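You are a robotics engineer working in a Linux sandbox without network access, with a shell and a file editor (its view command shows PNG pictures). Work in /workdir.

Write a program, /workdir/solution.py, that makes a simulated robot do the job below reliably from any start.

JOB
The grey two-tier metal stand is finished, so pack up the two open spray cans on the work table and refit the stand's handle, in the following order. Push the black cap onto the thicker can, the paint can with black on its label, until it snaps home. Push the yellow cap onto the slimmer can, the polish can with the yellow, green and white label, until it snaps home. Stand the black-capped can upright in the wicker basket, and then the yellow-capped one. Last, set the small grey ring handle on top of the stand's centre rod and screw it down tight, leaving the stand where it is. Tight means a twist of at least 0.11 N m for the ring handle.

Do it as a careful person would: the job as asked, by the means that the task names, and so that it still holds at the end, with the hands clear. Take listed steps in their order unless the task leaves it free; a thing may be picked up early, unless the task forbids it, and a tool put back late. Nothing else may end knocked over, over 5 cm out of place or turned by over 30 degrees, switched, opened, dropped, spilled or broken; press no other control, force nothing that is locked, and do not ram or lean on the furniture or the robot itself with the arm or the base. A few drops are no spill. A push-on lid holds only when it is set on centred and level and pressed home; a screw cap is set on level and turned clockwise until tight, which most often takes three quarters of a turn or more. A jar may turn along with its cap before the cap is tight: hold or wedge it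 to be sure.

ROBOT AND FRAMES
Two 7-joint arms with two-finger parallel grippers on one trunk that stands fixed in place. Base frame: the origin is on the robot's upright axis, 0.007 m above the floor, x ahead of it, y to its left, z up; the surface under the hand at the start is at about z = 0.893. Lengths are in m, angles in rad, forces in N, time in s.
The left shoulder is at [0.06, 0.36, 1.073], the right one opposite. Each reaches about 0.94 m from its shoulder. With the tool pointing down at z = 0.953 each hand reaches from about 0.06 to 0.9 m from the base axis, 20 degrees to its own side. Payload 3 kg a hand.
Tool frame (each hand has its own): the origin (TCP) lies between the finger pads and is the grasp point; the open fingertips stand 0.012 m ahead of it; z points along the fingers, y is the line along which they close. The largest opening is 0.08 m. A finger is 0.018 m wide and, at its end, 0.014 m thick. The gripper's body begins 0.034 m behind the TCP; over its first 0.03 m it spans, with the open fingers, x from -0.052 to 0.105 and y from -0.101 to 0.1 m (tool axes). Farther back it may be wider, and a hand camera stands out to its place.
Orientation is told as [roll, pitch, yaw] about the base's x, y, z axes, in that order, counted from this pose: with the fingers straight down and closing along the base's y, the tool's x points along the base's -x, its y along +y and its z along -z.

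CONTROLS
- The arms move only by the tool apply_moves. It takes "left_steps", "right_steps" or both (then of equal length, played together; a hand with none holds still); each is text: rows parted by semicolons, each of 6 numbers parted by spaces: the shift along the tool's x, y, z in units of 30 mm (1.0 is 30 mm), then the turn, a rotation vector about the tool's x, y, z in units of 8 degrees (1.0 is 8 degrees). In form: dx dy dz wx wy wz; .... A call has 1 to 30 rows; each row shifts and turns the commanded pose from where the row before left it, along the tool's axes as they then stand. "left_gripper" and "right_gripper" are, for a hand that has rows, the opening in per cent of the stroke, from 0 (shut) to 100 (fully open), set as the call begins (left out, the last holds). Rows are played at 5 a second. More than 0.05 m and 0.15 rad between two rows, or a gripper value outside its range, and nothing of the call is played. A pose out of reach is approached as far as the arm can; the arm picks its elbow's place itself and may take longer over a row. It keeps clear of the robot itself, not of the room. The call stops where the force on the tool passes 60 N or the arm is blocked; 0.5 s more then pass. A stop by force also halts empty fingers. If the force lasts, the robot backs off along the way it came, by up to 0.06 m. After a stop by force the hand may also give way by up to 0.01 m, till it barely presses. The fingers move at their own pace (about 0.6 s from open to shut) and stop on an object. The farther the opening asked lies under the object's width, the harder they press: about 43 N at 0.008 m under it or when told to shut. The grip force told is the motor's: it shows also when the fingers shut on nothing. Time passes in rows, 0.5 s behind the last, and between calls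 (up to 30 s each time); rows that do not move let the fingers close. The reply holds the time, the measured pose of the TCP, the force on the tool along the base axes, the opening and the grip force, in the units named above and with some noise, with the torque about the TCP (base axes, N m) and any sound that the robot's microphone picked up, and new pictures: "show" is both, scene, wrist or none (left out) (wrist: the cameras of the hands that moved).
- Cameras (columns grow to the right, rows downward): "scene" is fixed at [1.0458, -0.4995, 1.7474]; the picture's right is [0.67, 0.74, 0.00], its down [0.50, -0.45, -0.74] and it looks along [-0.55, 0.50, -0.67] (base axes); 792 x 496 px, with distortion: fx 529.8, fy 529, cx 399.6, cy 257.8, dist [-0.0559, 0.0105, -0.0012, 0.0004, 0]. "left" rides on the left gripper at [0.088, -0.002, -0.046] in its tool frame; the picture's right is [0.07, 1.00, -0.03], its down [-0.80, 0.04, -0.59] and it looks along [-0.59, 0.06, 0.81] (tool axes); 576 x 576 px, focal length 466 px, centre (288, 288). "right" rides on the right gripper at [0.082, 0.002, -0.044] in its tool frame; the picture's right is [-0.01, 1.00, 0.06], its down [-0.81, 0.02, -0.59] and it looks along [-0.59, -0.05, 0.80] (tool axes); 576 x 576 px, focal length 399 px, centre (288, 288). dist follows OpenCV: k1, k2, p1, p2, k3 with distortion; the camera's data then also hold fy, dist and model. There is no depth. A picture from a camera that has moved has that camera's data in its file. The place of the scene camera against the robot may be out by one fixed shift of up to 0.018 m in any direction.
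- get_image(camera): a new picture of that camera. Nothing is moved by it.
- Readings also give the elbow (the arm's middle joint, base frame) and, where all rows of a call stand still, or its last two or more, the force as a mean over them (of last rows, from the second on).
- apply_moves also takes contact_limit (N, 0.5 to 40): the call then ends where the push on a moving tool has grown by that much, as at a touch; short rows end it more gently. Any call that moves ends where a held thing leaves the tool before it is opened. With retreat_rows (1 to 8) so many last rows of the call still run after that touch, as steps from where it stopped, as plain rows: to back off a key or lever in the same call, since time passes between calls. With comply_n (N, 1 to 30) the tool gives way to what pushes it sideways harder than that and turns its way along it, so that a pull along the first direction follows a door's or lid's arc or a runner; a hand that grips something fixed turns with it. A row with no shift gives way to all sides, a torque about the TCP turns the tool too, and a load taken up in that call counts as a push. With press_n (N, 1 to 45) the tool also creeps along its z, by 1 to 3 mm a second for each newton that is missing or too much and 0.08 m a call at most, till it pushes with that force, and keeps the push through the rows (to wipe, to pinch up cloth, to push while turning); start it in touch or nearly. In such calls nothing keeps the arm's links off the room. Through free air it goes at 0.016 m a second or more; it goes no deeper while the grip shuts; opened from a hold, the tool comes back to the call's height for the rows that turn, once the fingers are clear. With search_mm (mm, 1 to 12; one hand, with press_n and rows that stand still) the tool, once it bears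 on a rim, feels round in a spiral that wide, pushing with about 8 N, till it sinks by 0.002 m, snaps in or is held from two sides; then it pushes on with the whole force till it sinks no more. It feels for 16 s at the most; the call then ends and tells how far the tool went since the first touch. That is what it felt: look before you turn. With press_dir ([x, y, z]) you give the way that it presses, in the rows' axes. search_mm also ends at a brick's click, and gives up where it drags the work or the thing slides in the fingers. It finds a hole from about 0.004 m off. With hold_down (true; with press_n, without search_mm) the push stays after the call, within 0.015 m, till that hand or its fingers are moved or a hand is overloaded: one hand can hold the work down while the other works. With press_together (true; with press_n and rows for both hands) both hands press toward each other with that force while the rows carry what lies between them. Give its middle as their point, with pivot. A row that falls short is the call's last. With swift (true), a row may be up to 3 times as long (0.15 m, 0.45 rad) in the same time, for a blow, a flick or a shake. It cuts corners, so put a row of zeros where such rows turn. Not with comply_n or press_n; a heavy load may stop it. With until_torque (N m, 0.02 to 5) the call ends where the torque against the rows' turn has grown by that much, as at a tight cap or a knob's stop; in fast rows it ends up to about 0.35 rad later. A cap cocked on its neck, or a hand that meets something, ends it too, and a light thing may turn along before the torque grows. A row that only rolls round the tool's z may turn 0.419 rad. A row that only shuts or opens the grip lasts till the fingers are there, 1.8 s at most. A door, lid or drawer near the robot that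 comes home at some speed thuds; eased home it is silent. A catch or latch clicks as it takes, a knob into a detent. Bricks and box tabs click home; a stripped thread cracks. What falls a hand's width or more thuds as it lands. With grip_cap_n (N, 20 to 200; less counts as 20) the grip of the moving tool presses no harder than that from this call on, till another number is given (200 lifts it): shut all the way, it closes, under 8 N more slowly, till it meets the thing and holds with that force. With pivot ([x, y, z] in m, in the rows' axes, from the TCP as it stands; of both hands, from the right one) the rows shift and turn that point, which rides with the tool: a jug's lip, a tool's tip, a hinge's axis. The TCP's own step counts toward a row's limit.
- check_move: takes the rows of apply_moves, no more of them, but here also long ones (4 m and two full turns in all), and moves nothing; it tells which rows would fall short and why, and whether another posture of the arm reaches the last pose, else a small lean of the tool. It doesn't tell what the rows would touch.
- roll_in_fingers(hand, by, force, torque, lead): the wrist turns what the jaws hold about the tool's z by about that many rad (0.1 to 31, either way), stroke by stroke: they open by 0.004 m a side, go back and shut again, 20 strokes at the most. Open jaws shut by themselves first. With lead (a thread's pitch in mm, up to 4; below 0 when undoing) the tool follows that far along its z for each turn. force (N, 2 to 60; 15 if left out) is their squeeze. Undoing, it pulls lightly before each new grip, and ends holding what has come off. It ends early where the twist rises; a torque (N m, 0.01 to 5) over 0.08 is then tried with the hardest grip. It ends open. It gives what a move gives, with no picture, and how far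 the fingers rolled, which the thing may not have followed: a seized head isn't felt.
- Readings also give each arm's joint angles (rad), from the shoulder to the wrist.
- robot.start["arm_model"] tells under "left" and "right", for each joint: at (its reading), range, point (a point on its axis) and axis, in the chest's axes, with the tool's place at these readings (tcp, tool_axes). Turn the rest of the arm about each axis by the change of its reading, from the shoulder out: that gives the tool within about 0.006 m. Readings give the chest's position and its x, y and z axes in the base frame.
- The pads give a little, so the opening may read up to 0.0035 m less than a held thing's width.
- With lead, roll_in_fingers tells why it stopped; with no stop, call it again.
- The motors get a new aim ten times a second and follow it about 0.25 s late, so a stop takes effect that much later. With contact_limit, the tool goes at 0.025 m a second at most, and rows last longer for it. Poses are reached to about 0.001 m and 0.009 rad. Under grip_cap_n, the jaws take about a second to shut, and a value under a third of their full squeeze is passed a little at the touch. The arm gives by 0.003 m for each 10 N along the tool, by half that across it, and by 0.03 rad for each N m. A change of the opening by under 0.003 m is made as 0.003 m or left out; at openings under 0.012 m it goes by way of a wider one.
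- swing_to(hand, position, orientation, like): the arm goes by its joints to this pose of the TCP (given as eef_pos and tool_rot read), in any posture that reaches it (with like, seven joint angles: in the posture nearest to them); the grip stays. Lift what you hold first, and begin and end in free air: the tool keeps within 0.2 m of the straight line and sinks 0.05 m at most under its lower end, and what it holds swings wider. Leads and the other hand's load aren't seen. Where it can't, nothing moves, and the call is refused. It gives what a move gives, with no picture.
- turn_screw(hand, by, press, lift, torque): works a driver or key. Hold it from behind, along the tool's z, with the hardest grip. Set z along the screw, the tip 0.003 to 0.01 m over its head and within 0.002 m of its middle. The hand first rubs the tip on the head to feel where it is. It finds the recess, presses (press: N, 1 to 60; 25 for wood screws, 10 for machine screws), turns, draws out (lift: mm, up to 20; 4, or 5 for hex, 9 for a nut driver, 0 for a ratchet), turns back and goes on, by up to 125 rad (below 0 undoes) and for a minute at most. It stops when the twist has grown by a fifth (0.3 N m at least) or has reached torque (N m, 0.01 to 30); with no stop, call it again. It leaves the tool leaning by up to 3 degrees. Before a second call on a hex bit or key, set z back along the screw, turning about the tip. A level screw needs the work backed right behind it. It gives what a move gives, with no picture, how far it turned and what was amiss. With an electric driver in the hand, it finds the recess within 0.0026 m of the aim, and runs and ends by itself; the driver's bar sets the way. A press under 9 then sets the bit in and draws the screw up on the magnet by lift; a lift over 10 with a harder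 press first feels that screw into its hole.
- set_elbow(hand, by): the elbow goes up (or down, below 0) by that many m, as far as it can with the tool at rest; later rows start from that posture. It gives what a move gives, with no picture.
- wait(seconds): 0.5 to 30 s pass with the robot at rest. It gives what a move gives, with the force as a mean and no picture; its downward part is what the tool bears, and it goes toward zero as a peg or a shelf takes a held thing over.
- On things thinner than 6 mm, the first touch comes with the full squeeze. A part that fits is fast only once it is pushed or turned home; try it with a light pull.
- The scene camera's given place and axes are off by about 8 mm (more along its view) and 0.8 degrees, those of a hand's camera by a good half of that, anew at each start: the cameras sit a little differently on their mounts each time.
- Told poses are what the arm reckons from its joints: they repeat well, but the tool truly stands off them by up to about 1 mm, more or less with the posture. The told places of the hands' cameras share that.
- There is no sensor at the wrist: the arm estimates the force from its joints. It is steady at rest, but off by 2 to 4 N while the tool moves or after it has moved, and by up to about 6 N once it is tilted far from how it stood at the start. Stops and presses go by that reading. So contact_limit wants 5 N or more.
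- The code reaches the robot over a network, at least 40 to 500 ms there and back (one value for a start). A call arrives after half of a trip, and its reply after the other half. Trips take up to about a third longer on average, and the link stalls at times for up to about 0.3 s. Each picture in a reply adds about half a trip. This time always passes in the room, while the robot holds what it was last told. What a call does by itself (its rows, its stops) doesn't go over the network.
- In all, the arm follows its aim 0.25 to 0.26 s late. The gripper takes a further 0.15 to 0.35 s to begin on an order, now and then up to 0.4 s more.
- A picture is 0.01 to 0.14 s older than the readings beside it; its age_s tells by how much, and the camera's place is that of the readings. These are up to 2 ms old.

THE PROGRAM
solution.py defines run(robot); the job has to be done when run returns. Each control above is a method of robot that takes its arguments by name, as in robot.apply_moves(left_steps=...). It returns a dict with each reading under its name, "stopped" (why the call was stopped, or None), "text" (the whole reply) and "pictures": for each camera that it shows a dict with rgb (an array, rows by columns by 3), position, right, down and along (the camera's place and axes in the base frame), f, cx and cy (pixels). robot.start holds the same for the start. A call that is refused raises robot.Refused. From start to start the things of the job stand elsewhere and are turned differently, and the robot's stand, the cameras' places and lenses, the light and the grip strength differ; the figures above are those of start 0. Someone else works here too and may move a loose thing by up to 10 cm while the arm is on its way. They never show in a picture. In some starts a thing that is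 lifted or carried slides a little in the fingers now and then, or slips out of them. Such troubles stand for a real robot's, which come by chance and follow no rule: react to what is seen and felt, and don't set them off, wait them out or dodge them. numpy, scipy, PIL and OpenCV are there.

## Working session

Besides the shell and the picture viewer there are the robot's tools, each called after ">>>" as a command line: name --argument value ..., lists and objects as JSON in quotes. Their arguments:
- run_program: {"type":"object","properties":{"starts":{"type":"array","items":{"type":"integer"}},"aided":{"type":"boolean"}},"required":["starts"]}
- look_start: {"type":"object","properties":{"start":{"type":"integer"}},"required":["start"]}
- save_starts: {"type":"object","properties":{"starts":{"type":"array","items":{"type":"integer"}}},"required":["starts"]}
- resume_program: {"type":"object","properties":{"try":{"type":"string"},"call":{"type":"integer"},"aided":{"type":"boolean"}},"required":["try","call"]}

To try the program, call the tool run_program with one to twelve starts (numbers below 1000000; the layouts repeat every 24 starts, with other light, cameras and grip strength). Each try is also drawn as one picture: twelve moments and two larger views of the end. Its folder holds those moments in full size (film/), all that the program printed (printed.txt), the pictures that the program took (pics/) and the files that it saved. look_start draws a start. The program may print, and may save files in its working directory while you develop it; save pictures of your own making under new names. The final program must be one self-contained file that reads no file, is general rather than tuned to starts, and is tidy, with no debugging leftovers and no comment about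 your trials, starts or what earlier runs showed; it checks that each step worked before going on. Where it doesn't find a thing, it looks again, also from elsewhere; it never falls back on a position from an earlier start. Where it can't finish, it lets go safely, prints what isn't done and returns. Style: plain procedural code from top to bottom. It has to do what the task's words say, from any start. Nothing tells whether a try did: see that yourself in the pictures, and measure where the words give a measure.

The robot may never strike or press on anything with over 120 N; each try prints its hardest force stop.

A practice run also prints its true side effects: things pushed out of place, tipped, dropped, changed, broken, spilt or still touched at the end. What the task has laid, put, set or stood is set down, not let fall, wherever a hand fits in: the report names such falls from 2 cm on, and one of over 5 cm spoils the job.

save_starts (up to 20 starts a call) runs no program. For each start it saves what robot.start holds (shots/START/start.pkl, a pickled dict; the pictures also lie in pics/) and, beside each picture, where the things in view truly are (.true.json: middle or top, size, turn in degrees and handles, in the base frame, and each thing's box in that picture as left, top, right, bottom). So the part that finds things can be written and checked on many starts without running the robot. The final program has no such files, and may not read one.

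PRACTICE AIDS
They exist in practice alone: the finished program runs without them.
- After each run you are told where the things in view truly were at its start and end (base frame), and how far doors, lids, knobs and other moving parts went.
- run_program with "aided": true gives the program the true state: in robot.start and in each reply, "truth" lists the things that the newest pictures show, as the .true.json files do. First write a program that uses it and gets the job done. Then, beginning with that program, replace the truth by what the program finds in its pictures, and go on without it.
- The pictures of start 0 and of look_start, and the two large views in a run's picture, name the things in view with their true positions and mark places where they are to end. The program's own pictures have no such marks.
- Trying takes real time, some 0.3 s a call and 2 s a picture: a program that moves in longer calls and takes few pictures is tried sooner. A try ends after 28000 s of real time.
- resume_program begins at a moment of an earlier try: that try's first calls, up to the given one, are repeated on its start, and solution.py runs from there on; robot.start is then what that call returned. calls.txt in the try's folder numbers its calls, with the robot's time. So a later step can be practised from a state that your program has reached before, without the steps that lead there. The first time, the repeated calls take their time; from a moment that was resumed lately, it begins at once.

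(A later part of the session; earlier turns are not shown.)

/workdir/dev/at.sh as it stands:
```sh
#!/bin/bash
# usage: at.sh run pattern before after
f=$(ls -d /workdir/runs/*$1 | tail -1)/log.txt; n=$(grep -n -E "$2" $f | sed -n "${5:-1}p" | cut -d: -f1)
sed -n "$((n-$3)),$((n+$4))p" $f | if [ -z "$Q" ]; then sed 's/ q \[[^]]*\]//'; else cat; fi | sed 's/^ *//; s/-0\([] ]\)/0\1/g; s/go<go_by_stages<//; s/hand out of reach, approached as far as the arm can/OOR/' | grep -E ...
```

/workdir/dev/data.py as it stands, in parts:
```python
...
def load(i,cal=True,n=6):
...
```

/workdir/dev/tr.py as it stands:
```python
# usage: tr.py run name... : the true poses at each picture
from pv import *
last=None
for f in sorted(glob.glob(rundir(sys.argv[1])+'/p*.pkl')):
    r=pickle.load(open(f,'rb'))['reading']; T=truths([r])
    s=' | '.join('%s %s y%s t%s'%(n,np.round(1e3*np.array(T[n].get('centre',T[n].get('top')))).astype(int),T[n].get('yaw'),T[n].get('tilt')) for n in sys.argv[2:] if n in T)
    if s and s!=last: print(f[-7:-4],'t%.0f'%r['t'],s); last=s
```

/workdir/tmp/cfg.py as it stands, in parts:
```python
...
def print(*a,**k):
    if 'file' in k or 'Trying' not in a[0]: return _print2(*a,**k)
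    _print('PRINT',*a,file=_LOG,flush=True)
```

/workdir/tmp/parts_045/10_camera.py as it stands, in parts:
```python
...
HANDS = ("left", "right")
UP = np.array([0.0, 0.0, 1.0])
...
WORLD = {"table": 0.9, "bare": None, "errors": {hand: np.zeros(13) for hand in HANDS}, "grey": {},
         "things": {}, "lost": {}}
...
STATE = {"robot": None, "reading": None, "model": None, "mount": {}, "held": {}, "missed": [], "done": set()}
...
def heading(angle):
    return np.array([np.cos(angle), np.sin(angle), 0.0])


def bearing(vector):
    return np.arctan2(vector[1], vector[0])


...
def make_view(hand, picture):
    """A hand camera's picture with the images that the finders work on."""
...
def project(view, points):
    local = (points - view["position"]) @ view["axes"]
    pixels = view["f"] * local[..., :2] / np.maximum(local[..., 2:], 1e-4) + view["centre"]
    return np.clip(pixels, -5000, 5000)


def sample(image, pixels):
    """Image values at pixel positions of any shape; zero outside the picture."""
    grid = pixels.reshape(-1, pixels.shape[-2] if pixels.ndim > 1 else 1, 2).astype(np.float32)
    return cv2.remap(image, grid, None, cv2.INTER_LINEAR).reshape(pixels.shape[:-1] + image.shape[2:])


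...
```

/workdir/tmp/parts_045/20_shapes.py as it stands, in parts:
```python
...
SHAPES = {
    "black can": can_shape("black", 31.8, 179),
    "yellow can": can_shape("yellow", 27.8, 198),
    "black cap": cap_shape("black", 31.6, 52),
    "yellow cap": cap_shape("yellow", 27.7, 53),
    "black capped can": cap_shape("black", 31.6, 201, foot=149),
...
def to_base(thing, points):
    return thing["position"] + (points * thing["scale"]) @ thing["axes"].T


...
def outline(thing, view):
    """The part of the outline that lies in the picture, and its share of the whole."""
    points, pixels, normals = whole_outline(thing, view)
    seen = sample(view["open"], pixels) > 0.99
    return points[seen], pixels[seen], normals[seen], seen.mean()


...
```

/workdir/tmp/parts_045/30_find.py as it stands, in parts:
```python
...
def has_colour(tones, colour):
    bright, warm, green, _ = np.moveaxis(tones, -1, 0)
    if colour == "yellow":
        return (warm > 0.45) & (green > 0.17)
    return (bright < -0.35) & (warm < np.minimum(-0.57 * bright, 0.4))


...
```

```bash
cd /workdir; X='^[0-9]* t[0-9]* (raise_elbow|let_go)' dev/at.sh 047_start167 "slipped" 6 60
```

```text
90 t225 take<take<set_in_basket r [834 -81 1043] [1 80 -97] F [-2 -2 0] Tz-0.62 w80.0
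91 t226 set_fingers<take<take r [834 -81 1044] [1 80 -97] F [-2 -1 0] Tz-0.65 w67.6
92 t228 go<take<take r [832 -82 1057] [-1 80 -99] F [-2 0 -9] Tz-0.81 w67.6
94 t232 travel r [793 -188 1217] [-1 80 -99] F [-2 0 1] Tz-0.55 w4.8 heard: thud STOP 7 (right hand): the held thing left the tool
95 t234 check_load<go<go_by_stages r [793 -187 1217] [-1 80 -99] F [-2 0 1] Tz-0.55 w0.0
96 t235 set_fingers<check_load<go r [793 -187 1217] [-1 80 -99] F [-2 0 1] Tz-0.56 w80.0
PRINT Trying again, since the black capped can slipped out of the fingers.
98 t241 travel r [620 -88 1306] [6 -2 -45] F [-1 0 -2] Tz-0.12 w80.0
99 t242 look<look_round<known r [620 -89 1306] [6 -2 -45] F [-1 0 -2] Tz-0.12 w80.0
101 t245 travel r [588 -232 1308] [-2 -5 11] F [-2 1 -2] Tz-0.05 w80.0
102 t246 look<look_round<known r [588 -231 1308] [-2 -4 11] F [-2 1 -2] Tz-0.06 w80.0
104 t250 travel r [682 -344 1306] [-9 -3 65] F [0 0 -2] Tz0.05 w80.0
105 t250 look<look_round<known r [682 -344 1306] [-9 -3 65] F [-1 0 -2] Tz0.05 w80.0
remember: black capped can [877 -406 932] m0.64 s1.033 err[7.8 -22.1 -3.2] tilt 87.7/90 
take black capped can r c3.0 t8 r c3.7 t15
107 t274 travel r [821 -255 1060] [2 -8 -72] F [-1 1 -2] Tz-0.06 w80.0
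108 t275 travel r [826 -262 1029] [2 -8 -72] F [-1 0 -2] Tz0.06 w80.0
109 t275 look<take<take r [826 -262 1029] [2 -8 -72] F [-1 0 -2] Tz0.13 w80.0
remember: black capped can [873 -406 932] m0.77 s1.033 err[6.1 -20.9 -3.2] tilt 87.7/90 
110 t277 go<take<take r [828 -261 1014] [2 -8 -74] F [-1 0 0] Tz0.06 w80.0
111 t280 take<take<turn_up r [833 -269 943] [2 -8 -74] F [-1 1 -1] Tz0.08 w80.0
112 t282 set_fingers<take<take r [833 -270 943] [2 -8 -74] F [0 0 -2] Tz0.07 w67.6
113 t283 go<take<take r [829 -269 958] [3 -8 -75] F [0 0 -11] Tz-0.03 w67.6
route:  (7.7s)
115 t298 travel r [812 -205 1029] [-43 -8 31] F [0 0 -12] Tz0.10 w67.6
116 t305 travel r [803 -163 1078] [-52 57 73] F [1 -1 -13] Tz0.10 w67.6
117 t308 travel r [742 -177 1068] [-1 80 129] F [0 0 -11] Tz0.10 w67.6
118 t309 touch_down<set_down<turn_up r [742 -176 1060] [-1 80 129] F [-1 -2 -11] Tz0.24 w67.6
119 t312 touch_down<set_down<turn_up r [743 -175 1047] [2 80 131] F [0 0 -9] Tz0.11 w67.6 STOP 10 (right hand): touch
120 t313 check_load<touch_down<set_down r [743 -175 1047] [2 80 131] F [0 0 -9] Tz0.11 w67.6
remember: black capped can [746 -180 904] m-1.00 s1.033 err[-94.9 116.4 57.5] tilt 0.3/90 
121 t314 set_fingers<let_go<set_down r [742 -174 1048] [1 80 131] F [-1 1 -2] Tz0.04 w79.6
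remember: black capped can [746 -180 905] m-1.00 s1.033 err[-94.8 116.0 58.5] tilt 0.0/90 
124 t318 look<set_down<turn_up r [692 -116 1061] [2 80 131] F [1 -1 -4] Tz-0.01 w79.6
remember: black capped can [743 -177 905] m0.70 s1.033 err[-98.4 118.9 58.5] tilt 0.0/90 
126 t325 travel r [593 -122 1118] [-48 20 58] F [1 1 -3] Tz-0.03 w79.6
127 t332 travel r [593 -122 1117] [-2 -7 -30] F [-1 0 -2] Tz0.00 w79.6
128 t335 travel r [586 -408 1322] [1 2 -48] F [-1 1 -2] Tz-0.05 w79.6
129 t336 look<measure_basket<set_in_basket r [586 -408 1322] [1 2 -48] F [-2 1 -1] Tz-0.06 w79.6
131 t343 travel r [640 -403 1297] [-16 17 96] F [-1 -1 -1] Tz0.11 w79.6
132 t348 travel r [665 -401 1286] [16 31 169] F [-1 0 -3] Tz0.03 w79.6
133 t349 look<measure_basket<set_in_basket r [665 -401 1286] [16 31 169] F [-1 1 -3] Tz0.02 w79.6
135 t352 travel r [684 -540 1319] [-9 14 125] F [-1 2 -3] Tz-0.07 w79.6
136 t353 look<measure_basket<set_in_basket r [684 -539 1319] [-9 14 126] F [-1 2 -3] Tz-0.07 w79.6
138 t358 travel r [560 -521 1341] [0 3 11] F [-2 0 0] Tz0.00 w79.6
139 t359 look<measure_basket<set_in_basket r [561 -521 1341] [0 3 11] F [-1 0 0] Tz0.00 w79.6
remember: basket [673 -493 921] m1.00 s0.959 err[0.9 -0.6 -1.4] tilt 5.3/6 
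take black capped can r c3.7 t-80 r c3.7 t-80
141 t367 travel r [583 -116 1108] [-39 27 74] F [0 2 -4] Tz0.00 w79.6
142 t373 travel r [678 -117 1057] [0 80 136] F [0 0 -3] Tz0.09 w79.6
143 t374 look<take<take r [678 -116 1057] [0 80 135] F [0 0 -4] Tz0.09 w79.6
remember: black capped can [743 -177 905] m0.75 s1.033 err[0.6 -0.9 -20.5] tilt 0.0/180 
144 t375 go<take<take r [690 -125 1056] [-1 80 135] F [0 1 -3] Tz0.04 w79.6
145 t379 take<take<set_in_basket r [740 -174 1043] [-1 80 135] F [0 1 -3] Tz-0.07 w79.6
146 t381 set_fingers<take<take r [739 -173 1043] [-1 80 135] F [0 1 -3] Tz-0.06 w67.6
147 t382 go<take<take r [735 -174 1057] [0 80 136] F [1 0 -13] Tz-0.14 w67.6
149 t388 travel r [734 -440 1165] [19 74 155] F [1 1 -12] Tz-0.08 w67.6
151 t394 travel l [597 -110 1318] [23 -26 -90] F [1 0 1] Tz0.31 w80.0
152 t395 look<watch<set_in_basket r [734 -439 1165] [19 74 155] F [1 0 -12] Tz0.03 w67.6
measure_load: [-135.2 0.0 29.8] sup 0 | black capped can [721 -444 1027] m-1.00 s1.033 err[-0.8 -1.4 -21.5] tilt 7.0/173 
153 t400 touch_down<set_in_basket<pack_can r [734 -439 1076] [19 74 155] F [1 0 -11] Tz0.15 w67.6
154 t403 touch_down<set_in_basket<pack_can r [734 -440 1062] [20 74 156] F [1 0 -10] Tz0.00 w67.6 STOP 10 (right hand): touch
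155 t404 check_load<touch_down<set_in_basket r [734 -439 1062] [20 75 156] F [1 -1 -10] Tz0.06 w67.6
remember: black capped can [722 -445 924] m-1.00 s1.033 err[-0.3 -1.6 -124.7] tilt 6.9/173 
156 t405 set_fingers<let_go<set_in_basket r [734 -439 1062] [20 75 156] F [0 0 -3] Tz-0.03 w79.6
```

```bash
cd /workdir; sed -n '1,48p' parts/20_shapes.py; cat parts/30_find.py | sed -n '1,215p'; cd dev; python3 pv.py 047_start167 4 0.62 99 102 105 109 124 143 152:l 164; grep -n "look<measure_basket" ../runs/047_start167/log.txt | cut -c1-16 | tr '\n' ' '
```

```text
# ---------------------------------------------------------------- shapes and their outlines

def lathe(profile, axes=None, core=(0, 0)):
    """A turned part, or with core one that runs round a rectangle of these half sides (mm).

    Profile rows run upward on the outside: radius and height in mm, then 1 for a visible crease.
    """
    profile = np.array(profile, float)
    radius, height = profile[:, 0] / 1000, profile[:, 1] / 1000
    return {"radius": radius, "height": height, "crease": profile[:, 2] > 0, "core": np.array(core) / 1000,
            "normal": unit(np.column_stack([np.diff(height), -np.diff(radius)])),
            "axes": np.eye(3) if axes is None else axes}


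def arc(radius, height, bend, first, last):
    """Profile rows along a bend round the given middle; angles in degrees, with 0 pointing outward."""
    angles = np.radians(np.arange(first, last + 1, 22.5))
    return [(radius + bend * np.cos(angle), height + bend * np.sin(angle), 0) for angle in angles]


def can_shape(colour, radius, top):
    body = [(0, 0, 0), (radius - 1, 0, 0), (radius, 3, 0), (radius, top - 34.6, 1)]
    dome = [(radius - 1.5, top - 32, 0), (0.77 * radius, top - 21, 0), (16.5, top - 15, 0)]
    valve = [(16, top - 12, 1), (7.8, top - 12, 0), (7.8, top - 2, 0), (7, top - 1, 0), (0, top - 1, 0)]
    return {"parts": [lathe(body + dome + valve)], "radius": radius / 1000 + 0.001, "height": top / 1000,
            "solid": [(radius + 1, 0, top - 32), (0.8 * radius, 0, top - 21), (17, 0, top - 12), (8, 0, top)],
            "colour": (colour, 0.008, 0.014), "grip": (top - 38) / 1000}


def cap_shape(colour, radius, top, foot=0):
    profile = [(0, 0, 0), (radius + 0.7, 0, 0)] + [(radius + 0.7, foot, 1)] * (foot > 0)
    return {"parts": [lathe(profile + arc(radius - 6, top - 6, 6, 0, 90) + [(0, top, 0)])],
            "radius": radius / 1000 + 0.001, "height": top / 1000, "solid": [(radius + 1, 0, top)],
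            "colour": (colour, top / 1000 - 0.04, top / 1000), "grip": ((foot or top) - 12) / 1000}


def drum(radius, bottom, top):
    return lathe([(0, bottom, 0), (radius, bottom, 0), (radius, top, 1), (0, top, 0)])


RING_RADIUS, WIRE_RADIUS, HUB_END = 0.0245, 0.003, 0.0415
HUB = lathe([(0, 29, 0), (7.2, 29, 0), (8.2, 32, 0), (7.2, 41.3, 0), (0, 41.3, 0)], frame([1, 0, 0], UP))
BASKET_CORE = np.array([0.14, 0.0825])

# Each thing at scale 1: the parts that give its outline, its radius and height, the cylinders that it fills
# (radius, bottom and top in mm), a band of its telling colour, the height up to which it is best held, and the weights
# of the tones that its edges show in. A thing's position is the middle of its foot and its z runs along its
# axis; the ring's position is the middle of its loop and its x points to its hub.
# ---------------------------------------------------------------- finding things

WORK_AREA = np.array([[0.28, -0.85], [1.15, 0.6]])


def edge_maps(view, weights, slack):
    """For eight directions, how well each pixel lies within slack pixels of an edge that stands out."""
    tones = view["tones"] * weights
    dx, dy = (cv2.Sobel(tones, cv2.CV_32F, k, 1 - k, scale=0.125) for k in (1, 0))
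    xx, xy, yy = (np.einsum("ijk,ijk->ij", a, b) for a, b in ((dx, dx), (dx, dy), (dy, dy)))
    slopes = [np.sqrt(np.abs(xx * c * c + 2 * xy * c * s + yy * s * s))
              for c, s, _ in (heading(k * np.pi / 8).tolist() for k in range(8))]
    maps = [cv2.dilate(edge_strength(blur(slopes[k] - slopes[k - 4], 0.8)), disc(slack)) for k in range(8)]
    clutter = cv2.blur(sum(maps) / 8, (31, 31))
    return [(strength - clutter) * view["open"] for strength in maps]


def tile_scores(guess, view, maps, tile):
    """How well the guess's outline meets the view's edges at each spot of a small tile of the table."""
    middle = tile.mean(axis=(0, 1))
    placed = dict(guess, position=guess["position"] + middle)
    points, _, normals = whole_outline(placed, view)
    some = np.linspace(0, len(points) - 1, 56).astype(int)
    facing = np.round(np.arctan2(normals[some, 1], normals[some, 0]) * 8 / np.pi).astype(int) % 8
    local = ((to_base(placed, points[some]) - view["position"]) @ view["axes"]).astype(np.float32)
    local = local[:, None, None] + ((tile - middle) @ view["axes"]).astype(np.float32)
    pixels = local[..., :2] * (view["f"] / np.maximum(local[..., 2:], 0.02)) + view["centre"].astype(np.float32)
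    return sum(sample(maps[k], pixels[facing == k]).sum(axis=0) for k in np.unique(facing)) / len(some)


def floor_rise(points):
    """How far the basket's floor lies above the table at these points; zero outside the basket."""
    basket = WORLD["things"].get("basket")
    if not basket:
        return 0 * points[..., 0]
    floor, normal = to_base(basket, UP * 0.008), basket["axes"][:, 2]
    offsets = (points - floor) * [1, 1, 0]
    inside = np.all(np.abs(offsets @ basket["axes"] / basket["scale"])[..., :2] < BASKET_CORE + 0.03, axis=-1)
    return inside * np.maximum(floor[2] - offsets @ normal / normal[2] - WORLD["table"], 0.004)


def scan(guesses, views, areas, count, step):
    """Slide the guesses over areas of the table; for each area, the few places where one meets the most edges."""
    grids = [level_grid(area[0], area[1], step, 0.0) for area in areas]
    grids = [grid + floor_rise(grid)[..., None] * UP for grid in grids]
    scores = [np.zeros((len(guesses), len(views)) + grid.shape[:2], np.float32) for grid in grids]
    middle = middle_of(guesses[0]) * UP
    for v, view in enumerate(views):
        maps = None
        for grid, score in zip(grids, scores):
            for row, column in np.ndindex(*(-(-side // 30) for side in grid.shape[:2])):
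                cells = np.s_[30 * row:30 * row + 30, 30 * column:30 * column + 30]
                if not sample(view["open"], project(view, grid[cells][::3, ::3] + middle)).any():
                    continue
                if maps is None:
                    slack = 0.6 * step * view["f"] / max((view["position"] - middle)[2], 0.15)
                    maps = edge_maps(view, tone_weights(guesses[0]), int(max(slack, 1)))
                for g, guess in enumerate(guesses):
                    score[g, v][cells] = tile_scores(guess, view, maps, grid[cells])
    found = []
    for grid, score in zip(grids, scores):
        score = np.sort(score, axis=1)[:, -4:].mean(axis=1)
        best = score.max(axis=0)
        peaks = np.argwhere((best == ndimage.maximum_filter(best, 11)) & (best > 0.02))
        for row, column in sorted(peaks, key=lambda cell: -best[tuple(cell)])[:count]:
            guess = guesses[score[:, row, column].argmax()]
            found.append(dict(guess, position=guess["position"] + grid[row, column]))
    return found


def around(position, distance):
    return position[:2] + np.array([[-distance], [distance]])


def has_colour(tones, colour):
    bright, warm, green, _ = np.moveaxis(tones, -1, 0)
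    if colour == "yellow":
        return (warm > 0.45) & (green > 0.17)
    return (bright < -0.35) & (warm < np.minimum(-0.57 * bright, 0.4))


def colour_share(thing, views):
    """How much of the thing's telling band has its colour, in the views that show it best."""
    if "colour" not in SHAPES[thing["name"]]:
        return 1.0
    colour, low, high = SHAPES[thing["name"]]["colour"]
    shares = [0.0]
    for view in views:
        towards = bearing((view["position"] - thing["position"]) @ thing["axes"])
        band = [heading(towards + angle) * (SHAPES[thing["name"]]["radius"] - 0.001) + UP * height
                for angle in np.linspace(-1, 1, 7) for height in np.linspace(low, high, 4)]
        pixels = project(view, to_base(thing, np.array(band)))
        seen = sample(view["open"], pixels) > 0.99
        if seen.mean() > 0.3:
            shares.append(has_colour(sample(view["tones"], pixels), colour)[seen].mean())
    return np.mean(sorted(shares)[-((len(shares) + 2) // 3):])


def merit(thing, views):
    """How surely a fitted thing is what it is taken for, from 0 to 1."""
    edges, likely_size = backing(thing, min(3, (len(views) + 1) // 2)), np.all(np.abs(thing["scale"] - 1) < 0.16)
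    return edges * min(1.0, 0.2 + 1.2 * colour_share(thing, views)) * likely_size


def flat_ring(place, direction):
    """The ring as it lies on the table, its thick hub raising that side a little."""
    hub = unit(heading(direction) + 0.087 * UP)
    return make_thing("ring", [place[0], place[1], WORLD["table"] + 0.0055], frame(UP - hub[2] * hub, hub))


def toppled(thing, place, lean, direction):
    """A can or cap on the table with its middle over a place, leaning by an angle toward a direction."""
    axes, half = turn(UP * direction) @ turn([0, lean, 0]), size_of(thing, "height") / 2
    height = WORLD["table"] + half * abs(np.cos(lean)) + size_of(thing, "radius") * np.sin(lean)
    return dict(thing, position=np.append(place[:2], height) - half * axes[:, 2], axes=axes)


def flipped(thing):
    return dict(thing, position=2 * middle_of(thing) - thing["position"], axes=thing["axes"] * [1, -1, -1])


def sureness(cap, view):
    """Above zero if a view bears out which end of the cap is open: that end is dark, and has a sharp rim."""
    radius, height = SHAPES[cap["name"]]["radius"], SHAPES[cap["name"]]["height"]
    eye = (view["position"] - middle_of(cap)) @ cap["axes"]
    end = UP * height * (eye[2] > 0)
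    near = np.array([heading(bearing(eye) + angle) * radius for angle in np.linspace(-0.8, 0.8, 11)])
    face, wall, rim = (project(view, to_base(cap, np.array(points))) for points in (
        [end + near * share for share in np.linspace(-0.7, 0.7, 6)],
        [near + UP * height * share for share in (0.25, 0.5, 0.75)], end + near))
    reach = 0.005 * view["f"] / np.linalg.norm(eye)
    across = rim + np.arange(-reach, reach, 0.5)[:, None, None] * unit(face[0, 5] - rim[5])
    hidden = min(sample(view["open"], pixels).min() for pixels in (face, wall, across)) < 0.99
    if hidden or not 0.25 < abs(unit(eye)[2]) < 0.96:
        return 0.0
    face, wall, across = (sample(view["tones"], pixels)[..., 0] for pixels in (face, wall, across))
    drop = np.median((across[:-4] - across[4:]).max(axis=0))
    return np.sign(eye[2]) * np.clip(np.median(face) - np.median(wall) - 1.5 * drop + 0.75, -0.6, 0.6)


def hub_likeness(ring, view):
    """How plainly a view shows a hub where this ring has it: edges, and the wire's colour within them only."""
    _, pixels, normals, share = outline(dict(ring, name="hub"), view)
    if share < 0.9:
        return 0.0
    loop = to_base(ring, RING_RADIUS * np.array([heading(angle) for angle in np.arange(0, 6.2, 0.2)]))
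    wire, middle = np.median(sample(view["tones"], project(view, loop)), axis=0), pixels.mean(axis=0)
    tones = sample(view["tones"], middle + np.multiply.outer([0.5, 1.4], pixels - middle))
    within, beyond = np.minimum(np.linalg.norm((tones - wire) * tone_weights(ring), axis=2), 0.4).mean(axis=1)
    reach = max(2.0, 0.0015 * view["f"] / np.linalg.norm(ring["position"] - view["position"]))
    gap, strength = nearest_edges(view, tone_weights(ring), pixels, normals, reach)
    return np.mean(strength * (np.abs(gap) < 0.65 * reach)) + 2 * (beyond - within)


def hub_found(ring, views):
    """The lying ring, turned if the views show its hub much more plainly elsewhere."""
    rings = [ring] + [flat_ring(ring["position"], angle) for angle in np.arange(0, 6.28, 0.05)]
    scores = [sum(hub_likeness(one, view) for view in views) for one in rings]
    plainer = scores[0] and max(scores) > 1.2 * scores[0] + 0.25
    return dict(ring, axes=rings[np.argmax(scores)]["axes"]) if plainer else ring


def right_way_round(thing, views):
    """A thing turned the way that the views speak for; a cap's open end is weighed with the earlier views too."""
    if thing["name"] == "ring":
        return hub_found(thing, views)
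    sure = thing.get("sure", 0.2) + sum(sureness(thing, view) for view in views if thing["name"].endswith("cap"))
    return dict(thing if sure >= 0 else flipped(thing), sure=min(abs(sure), 1.0))


def best_first(candidates, views):
    rated = [dict(thing, merit=merit(thing, views)) for thing in candidates if has_room(thing)]
    return sorted(rated, key=lambda thing: -thing["merit"])


def find_standing(name, views, area=WORK_AREA, scale=None):
    """Candidates for a thing in its usual way of standing or lying, best first."""
    guess = make_thing(name, UP * WORLD["table"], scale=1.0 if scale is None else scale)
    guesses, variants, free = [guess], [guess], SLIDE
    if name == "ring":
        variants, free = [flat_ring((0, 0), angle) for angle in np.arange(0, 6.2, 0.13)], SLIDE + SPIN
        guesses = variants[:1]
    elif scale is None:
        variants, free = [dict(guess, scale=size * np.ones(3)) for size in np.arange(0.9, 1.11, 0.02)], SLIDE + SIZE
    elif "can" in name and "basket" in WORLD["things"]:
        guesses = variants = [guess, dict(guess, axes=WORLD["things"]["basket"]["axes"])]
    places = [around(rough["position"], 0.015) for rough in scan(guesses, views, [area], 5, 0.004)]
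    return best_first([fit_outline(fine, views, free + RISE + TILT) if floor_rise(fine["position"]) else
                       fit_outline(fine, views, free, (0.003, 0.003, 0.002, 0.002))
                       for fine in scan(variants, views, places, 1, 0.0015)], views)


def along_axis(thing):
    """The thing and, unless it stands on an end, copies of it that are shifted along its axis."""
    reach = size_of(thing, "height") / 4 if abs(thing["axes"][2, 2]) < 0.999 else 0.001
    return [dict(thing, position=thing["position"] + side * shift * thing["axes"][:, 2])
            for shift in np.arange(0, reach, 0.005) for side in (-1, 1)][1:]


def find_fallen(thing, views, area):
    """Candidates for a can or cap that lies on its side, or a cap that stands on its head, best first."""
    height = size_of(thing, "height")
    guesses = [toppled(thing, (0, 0), np.pi / 2, angle) for angle in np.arange(0, np.pi, min(0.2, 0.016 / height))]
    if thing["name"].endswith("cap"):
        guesses.append(toppled(thing, (0, 0), np.pi, 0.0))
    found = []
    for rough in scan(guesses, views, [area], 5, 0.005):
        rough = fit_outline(rough, views, SLIDE + SPIN, (0.008, 0.006, 0.004))
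        found += [fit_best(along_axis(way), views, SLIDE + SPIN, (0.005, 0.003, 0.002, 0.002))
                  for way in (rough, flipped(rough))]
    return best_first(found, views)


def colour_peaks(colour, views, area, count):
    """The places over an area of the table where the views agree best on a cap-sized patch of this colour."""
81: 74 t185 look 84: 78 t198 look 86: 81 t202 look 88: 84 t209 look 136:129 t336 loo 139:133 t349 loo 141:136 t353 loo 143:139 t359 loo 171:166 t431 loo 174:170 t444 loo 176:173 t448 loo 178:176 t454 loo 206:201 t535 loo 209:205 t547 loo 211:208 t551 loo 213:211 t558 loo Traceback (most recent call last):
  File "/workdir/dev/pv.py", line 18, in <module>
    for h,v in restore(d,int(n)).items():
               ~~~~~~~^^^^^^^^^^
  File "/workdir/dev/pv.py", line 4, in restore
    p=pickle.load(open('%s/p%03d.pkl'%(d,n),'rb')); WORLD.update(p['world']); STATE.update(p['state'],reading=p['reading'])
                  ~~~~^^^^^^^^^^^^^^^^^^^^^^^^^^^
FileNotFoundError: [Errno 2] No such file or directory: '/workdir/runs/047_start167/p164.pkl'
```

```bash
cd /workdir; sed -n '48,66p' parts/20_shapes.py; sed -n '215,250p' parts/30_find.py; cd dev; python3 pv.py 047_start167 4 0.62 99 102 105 109 124 143 152:l 166; cp ../tmp/a.png ../tmp/flip167.png
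```

```text
# axis; the ring's position is the middle of its loop and its x points to its hub.
SHAPES = {
    "black can": can_shape("black", 31.8, 179),
    "yellow can": can_shape("yellow", 27.8, 198),
    "black cap": cap_shape("black", 31.6, 52),
    "yellow cap": cap_shape("yellow", 27.7, 53),
    "black capped can": cap_shape("black", 31.6, 201, foot=149),
    "yellow capped can": cap_shape("yellow", 27.7, 220, foot=167),
    "tin": {"parts": [drum(43, 0, 95)], "radius": 0.0435, "height": 0.098, "solid": [(44, 0, 98)]},
    "stand": {"parts": [drum(94.8, 203, 240), drum(4.5, 208, 300)], "radius": 0.121, "height": 0.3,
              "solid": [(76, 0, 62), (121, 58, 105), (96, 200, 243), (6, 0, 300)]},
    "hub": {"parts": [HUB]},
    "ring": {"parts": [lathe(arc(24.5, 0, 2.9, -90, 292.5)), HUB],
             "radius": HUB_END, "height": 0.012, "solid": [(40, -4, 7)], "tones": (0.5, 4, 2, 0)},
    "basket": {"parts": [lathe([(42, 0, 0)] + arc(33, 123, 7, 0, 90) + [(0, 130, 0)],
                               core=1000 * BASKET_CORE)], "radius": 0.2, "height": 0.13, "tones": (0, 0, 0, 1)},
}


    """The places over an area of the table where the views agree best on a cap-sized patch of this colour."""
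    grid = np.array([level_grid(area[0], area[1], 0.007, WORLD["table"] + z) for z in np.arange(0.025, 0.25, 0.007)])
    votes, seen = 0.0, 0.0
    for view in views:
        patches, pixels = has_colour(view["tones"], colour) * view["open"], project(view, grid)
        votes += sample((blur(patches, 0.05 * view["f"]) - 0.7 * blur(patches, 0.13 * view["f"])) * view["open"], pixels)
        seen += sample(view["open"], pixels)
    votes /= np.maximum(seen, len(views) - 0.5)
    peaks = np.argwhere((votes == ndimage.maximum_filter(votes, 9)) & (votes > 0.15))
    return [grid[tuple(cell)] for cell in sorted(peaks, key=lambda cell: -votes[tuple(cell)])[:count]]


def find_leaning(can, views, area):
    """Candidates for a capped can that leans on something, best first."""
    colour, low, _ = SHAPES[can["name"]]["colour"]
    length, found = (low + 0.012) * can["scale"][2], []
    leans = [turn(lean) for lean in level_grid((-1.7, -1.7), (1.7, 1.7), 0.09, 0.0).reshape(-1, 3) if lean @ lean < 2.9]
    for peak in colour_peaks(colour, views, area, 4):
        guesses = [dict(can, position=peak - length * axes[:, 2], axes=axes) for axes in leans]
        guesses = [guess for guess in guesses if abs(clearance(guess)) < 0.025]
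        if guesses:
            rough = fit_best(guesses, views, SLIDE + RISE + TILT + SPIN, (0.012, 0.01, 0.008, 0.006, 0.004))
            found.append(fit_best(along_axis(rough), views, SLIDE + RISE + TILT + SPIN, (0.005, 0.003, 0.002, 0.002)))
    return best_first([thing for thing in found if abs(clearance(thing)) < 0.012], views)


def clearance(can):
    """How high the lowest edge of a can's foot is over the table or the basket's floor."""
    edge = can["position"][2] - size_of(can, "radius") * np.linalg.norm(can["axes"][:2, 2])
    return edge - WORLD["table"] - floor_rise(can["position"])


def has_room(thing):
    """Whether a candidate stands clear of the things that are known to be there."""
    return all(distance_to(other, middle_of(thing)) > 0.005 for other in all_but(thing["name"]))
```

View /workdir/tmp/flip167.png

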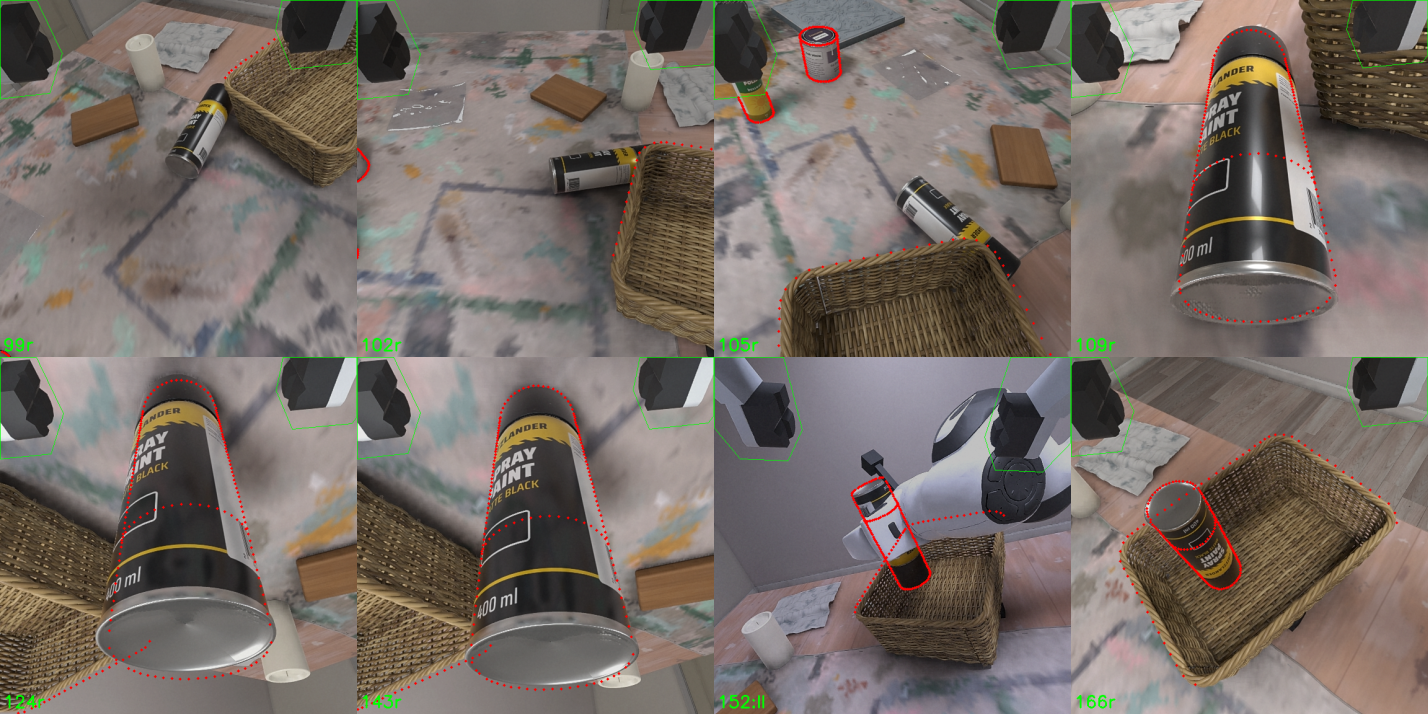

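```bash
cd /workdir/dev; cat > t_band.py <<'EOF'
from pv import *
P={'black':[],'yellow':[]}
for d in sorted(glob.glob('/workdir/runs/04[127]*')):
    for f in sorted(glob.glob(d+'/p*.pkl'))[1:6]:
        p=pickle.load(open(sorted(glob.glob(d+'/p*.pkl'))[6],'rb')); r=pickle.load(open(f,'rb'))['reading']
        WORLD.update(p['world']); STATE.update(p['state'],reading=r)
        for h in HANDS:
            v=make_view(h,r['pictures'][h])
            for c in P:
                th=WORLD['things'].get(c+' can')
                if not th or outline(th,v)[3]<0.99: continue
                tw=bearing((v['position']-th['position'])@th['axes'])
                pts=np.array([[heading(tw+a)*(SHAPES[c+' can']['radius']-0.001)+UP*z for a in np.linspace(-1,1,7)] for z in np.arange(0.004,0.17,0.008)])
                t=sample(v['tones'],project(v,to_base(th,pts))); P[c].append([has_colour(t,k).mean(1) for k in('yellow','black')])
print('z     ',*['%3d'%z for z in range(4,170,8)])
for c in P:
    a=np.array(P[c]); print(c,len(a))
    for k,n in enumerate(('yel','blk')):
        for q in (5,50,95): print(n,'%2d'%q,*['%3d'%(100*x) for x in np.percentile(a[:,k],q,axis=0)])
EOF
python3 t_band.py; python3 tr.py 047_start134 "black can" "yellow can" | tail -12 | cut -c1-130; ls ../runs/047_start134/film
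```

```text
z        4  12  20  28  36  44  52  60  68  76  84  92 100 108 116 124 132 140 148 156 164
black 153
yel  5   0   0   0   0   0   0   0   0   0   0   0   0   0   0   0  14  42  85   0   0   0
yel 50   0   0   0   0   0   0   0   0   0   0   0   0   0   0  28  28  85 100   0   0   0
yel 95   0   0   0   0   0   0   0   0   0   0   0   0   0  14  85  85 100 100   0   0   0
blk  5  22  71   0  14  14  14  14  14  14  14  14  14  14   0   0   0   0   0   0   0   0
blk 50 100 100  28  28  28  28  28  28  28  28  28  28  28  14   0   0   0   0   0   0   0
blk 95 100 100  85  85  85  85  85  85  85  85  42  71  42  85   0   0   0   0  14  28  14
yellow 163
yel  5   0   0   0   0   0   0   0   0   0   0   0   0   0   0   0   0   0   0   0  29   0
yel 50   0  71  28  28  28  28  28  28  28  28   0   0   0   0   0  28  28  28  28 100   0
yel 95  42 100  85  85  85  85  85  85  85  85   0   0   0   0   0  85  85  85  85 100  14
blk  5   0   0   0   0   0   0   0   0   0   0   0   0   0   0   0   0   0   0   0   0   0
blk 50   0   0   0   0   0   0   0   0   0   0  28  28  14  14  28   0   0   0   0   0   0
blk 95  55  14  14  14  14   0   0   0   0   0  55  85  28  28  71   0   0   0   0   0  14
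001 t1 black can [ 972 -248  986] y-48.0 t0 | yellow can [809  14 997] y105.0 t0
025 t84 black can [ 778 -300  986] y44.0 t0 | yellow can [809  14 997] y105.0 t0
069 t161 black can [ 778 -300  986] y44.0 t0 | yellow can [810  14 997] y105.0 t0
124 t265 black can [ 720 -256  986] y41.0 t0 | yellow can [810  14 997] y105.0 t0
155 t339 black can [ 674 -560 1100] y-12.0 t5 | yellow can [810  14 997] y105.0 t0
167 t366 black can [ 673 -558 1002] y-12.0 t6 | yellow can [810  14 997] y105.0 t0
191 t423 black can [ 673 -558 1002] y-12.0 t6 | yellow can [ 605 -668 1132] y88.0 t7
203 t448 black can [ 673 -558 1002] y-12.0 t6 | yellow can [ 602 -669 1028] y88.0 t6
00_0s.png
01_58s.png
02_80s.png
03_109s.png
04_136s.png
05_169s.png
06_222s.png
07_280s.png
08_350s.png
09_461s.png
10_574s.png
11_678s.png
```

```bash
cd /workdir && ls && wc -l parts/*.py && ls runs | tail -30
```

```text
__pycache__
dev
log.txt
parts
pics
runs
shots
solution.py
start0
tmp
   241 parts/10_camera.py
   206 parts/20_shapes.py
   247 parts/25_room.py
   281 parts/30_find.py
   190 parts/40_move.py
   215 parts/50_look.py
   321 parts/60_handle.py
   183 parts/70_cans.py
   208 parts/80_ring.py
    72 parts/90_job.py
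  2164 total
042_start54
042_start55
042_start56
043_start107
044_start107
045_start108
045_start109
045_start110
045_start111
045_start112
045_start113
045_start114
045_start115
045_start116
045_start117
045_start118
045_start119
046_start119
047_start122
047_start128
047_start132
047_start133
047_start134
047_start138
047_start143
047_start146
047_start156
047_start162
047_start167
047_start191
```

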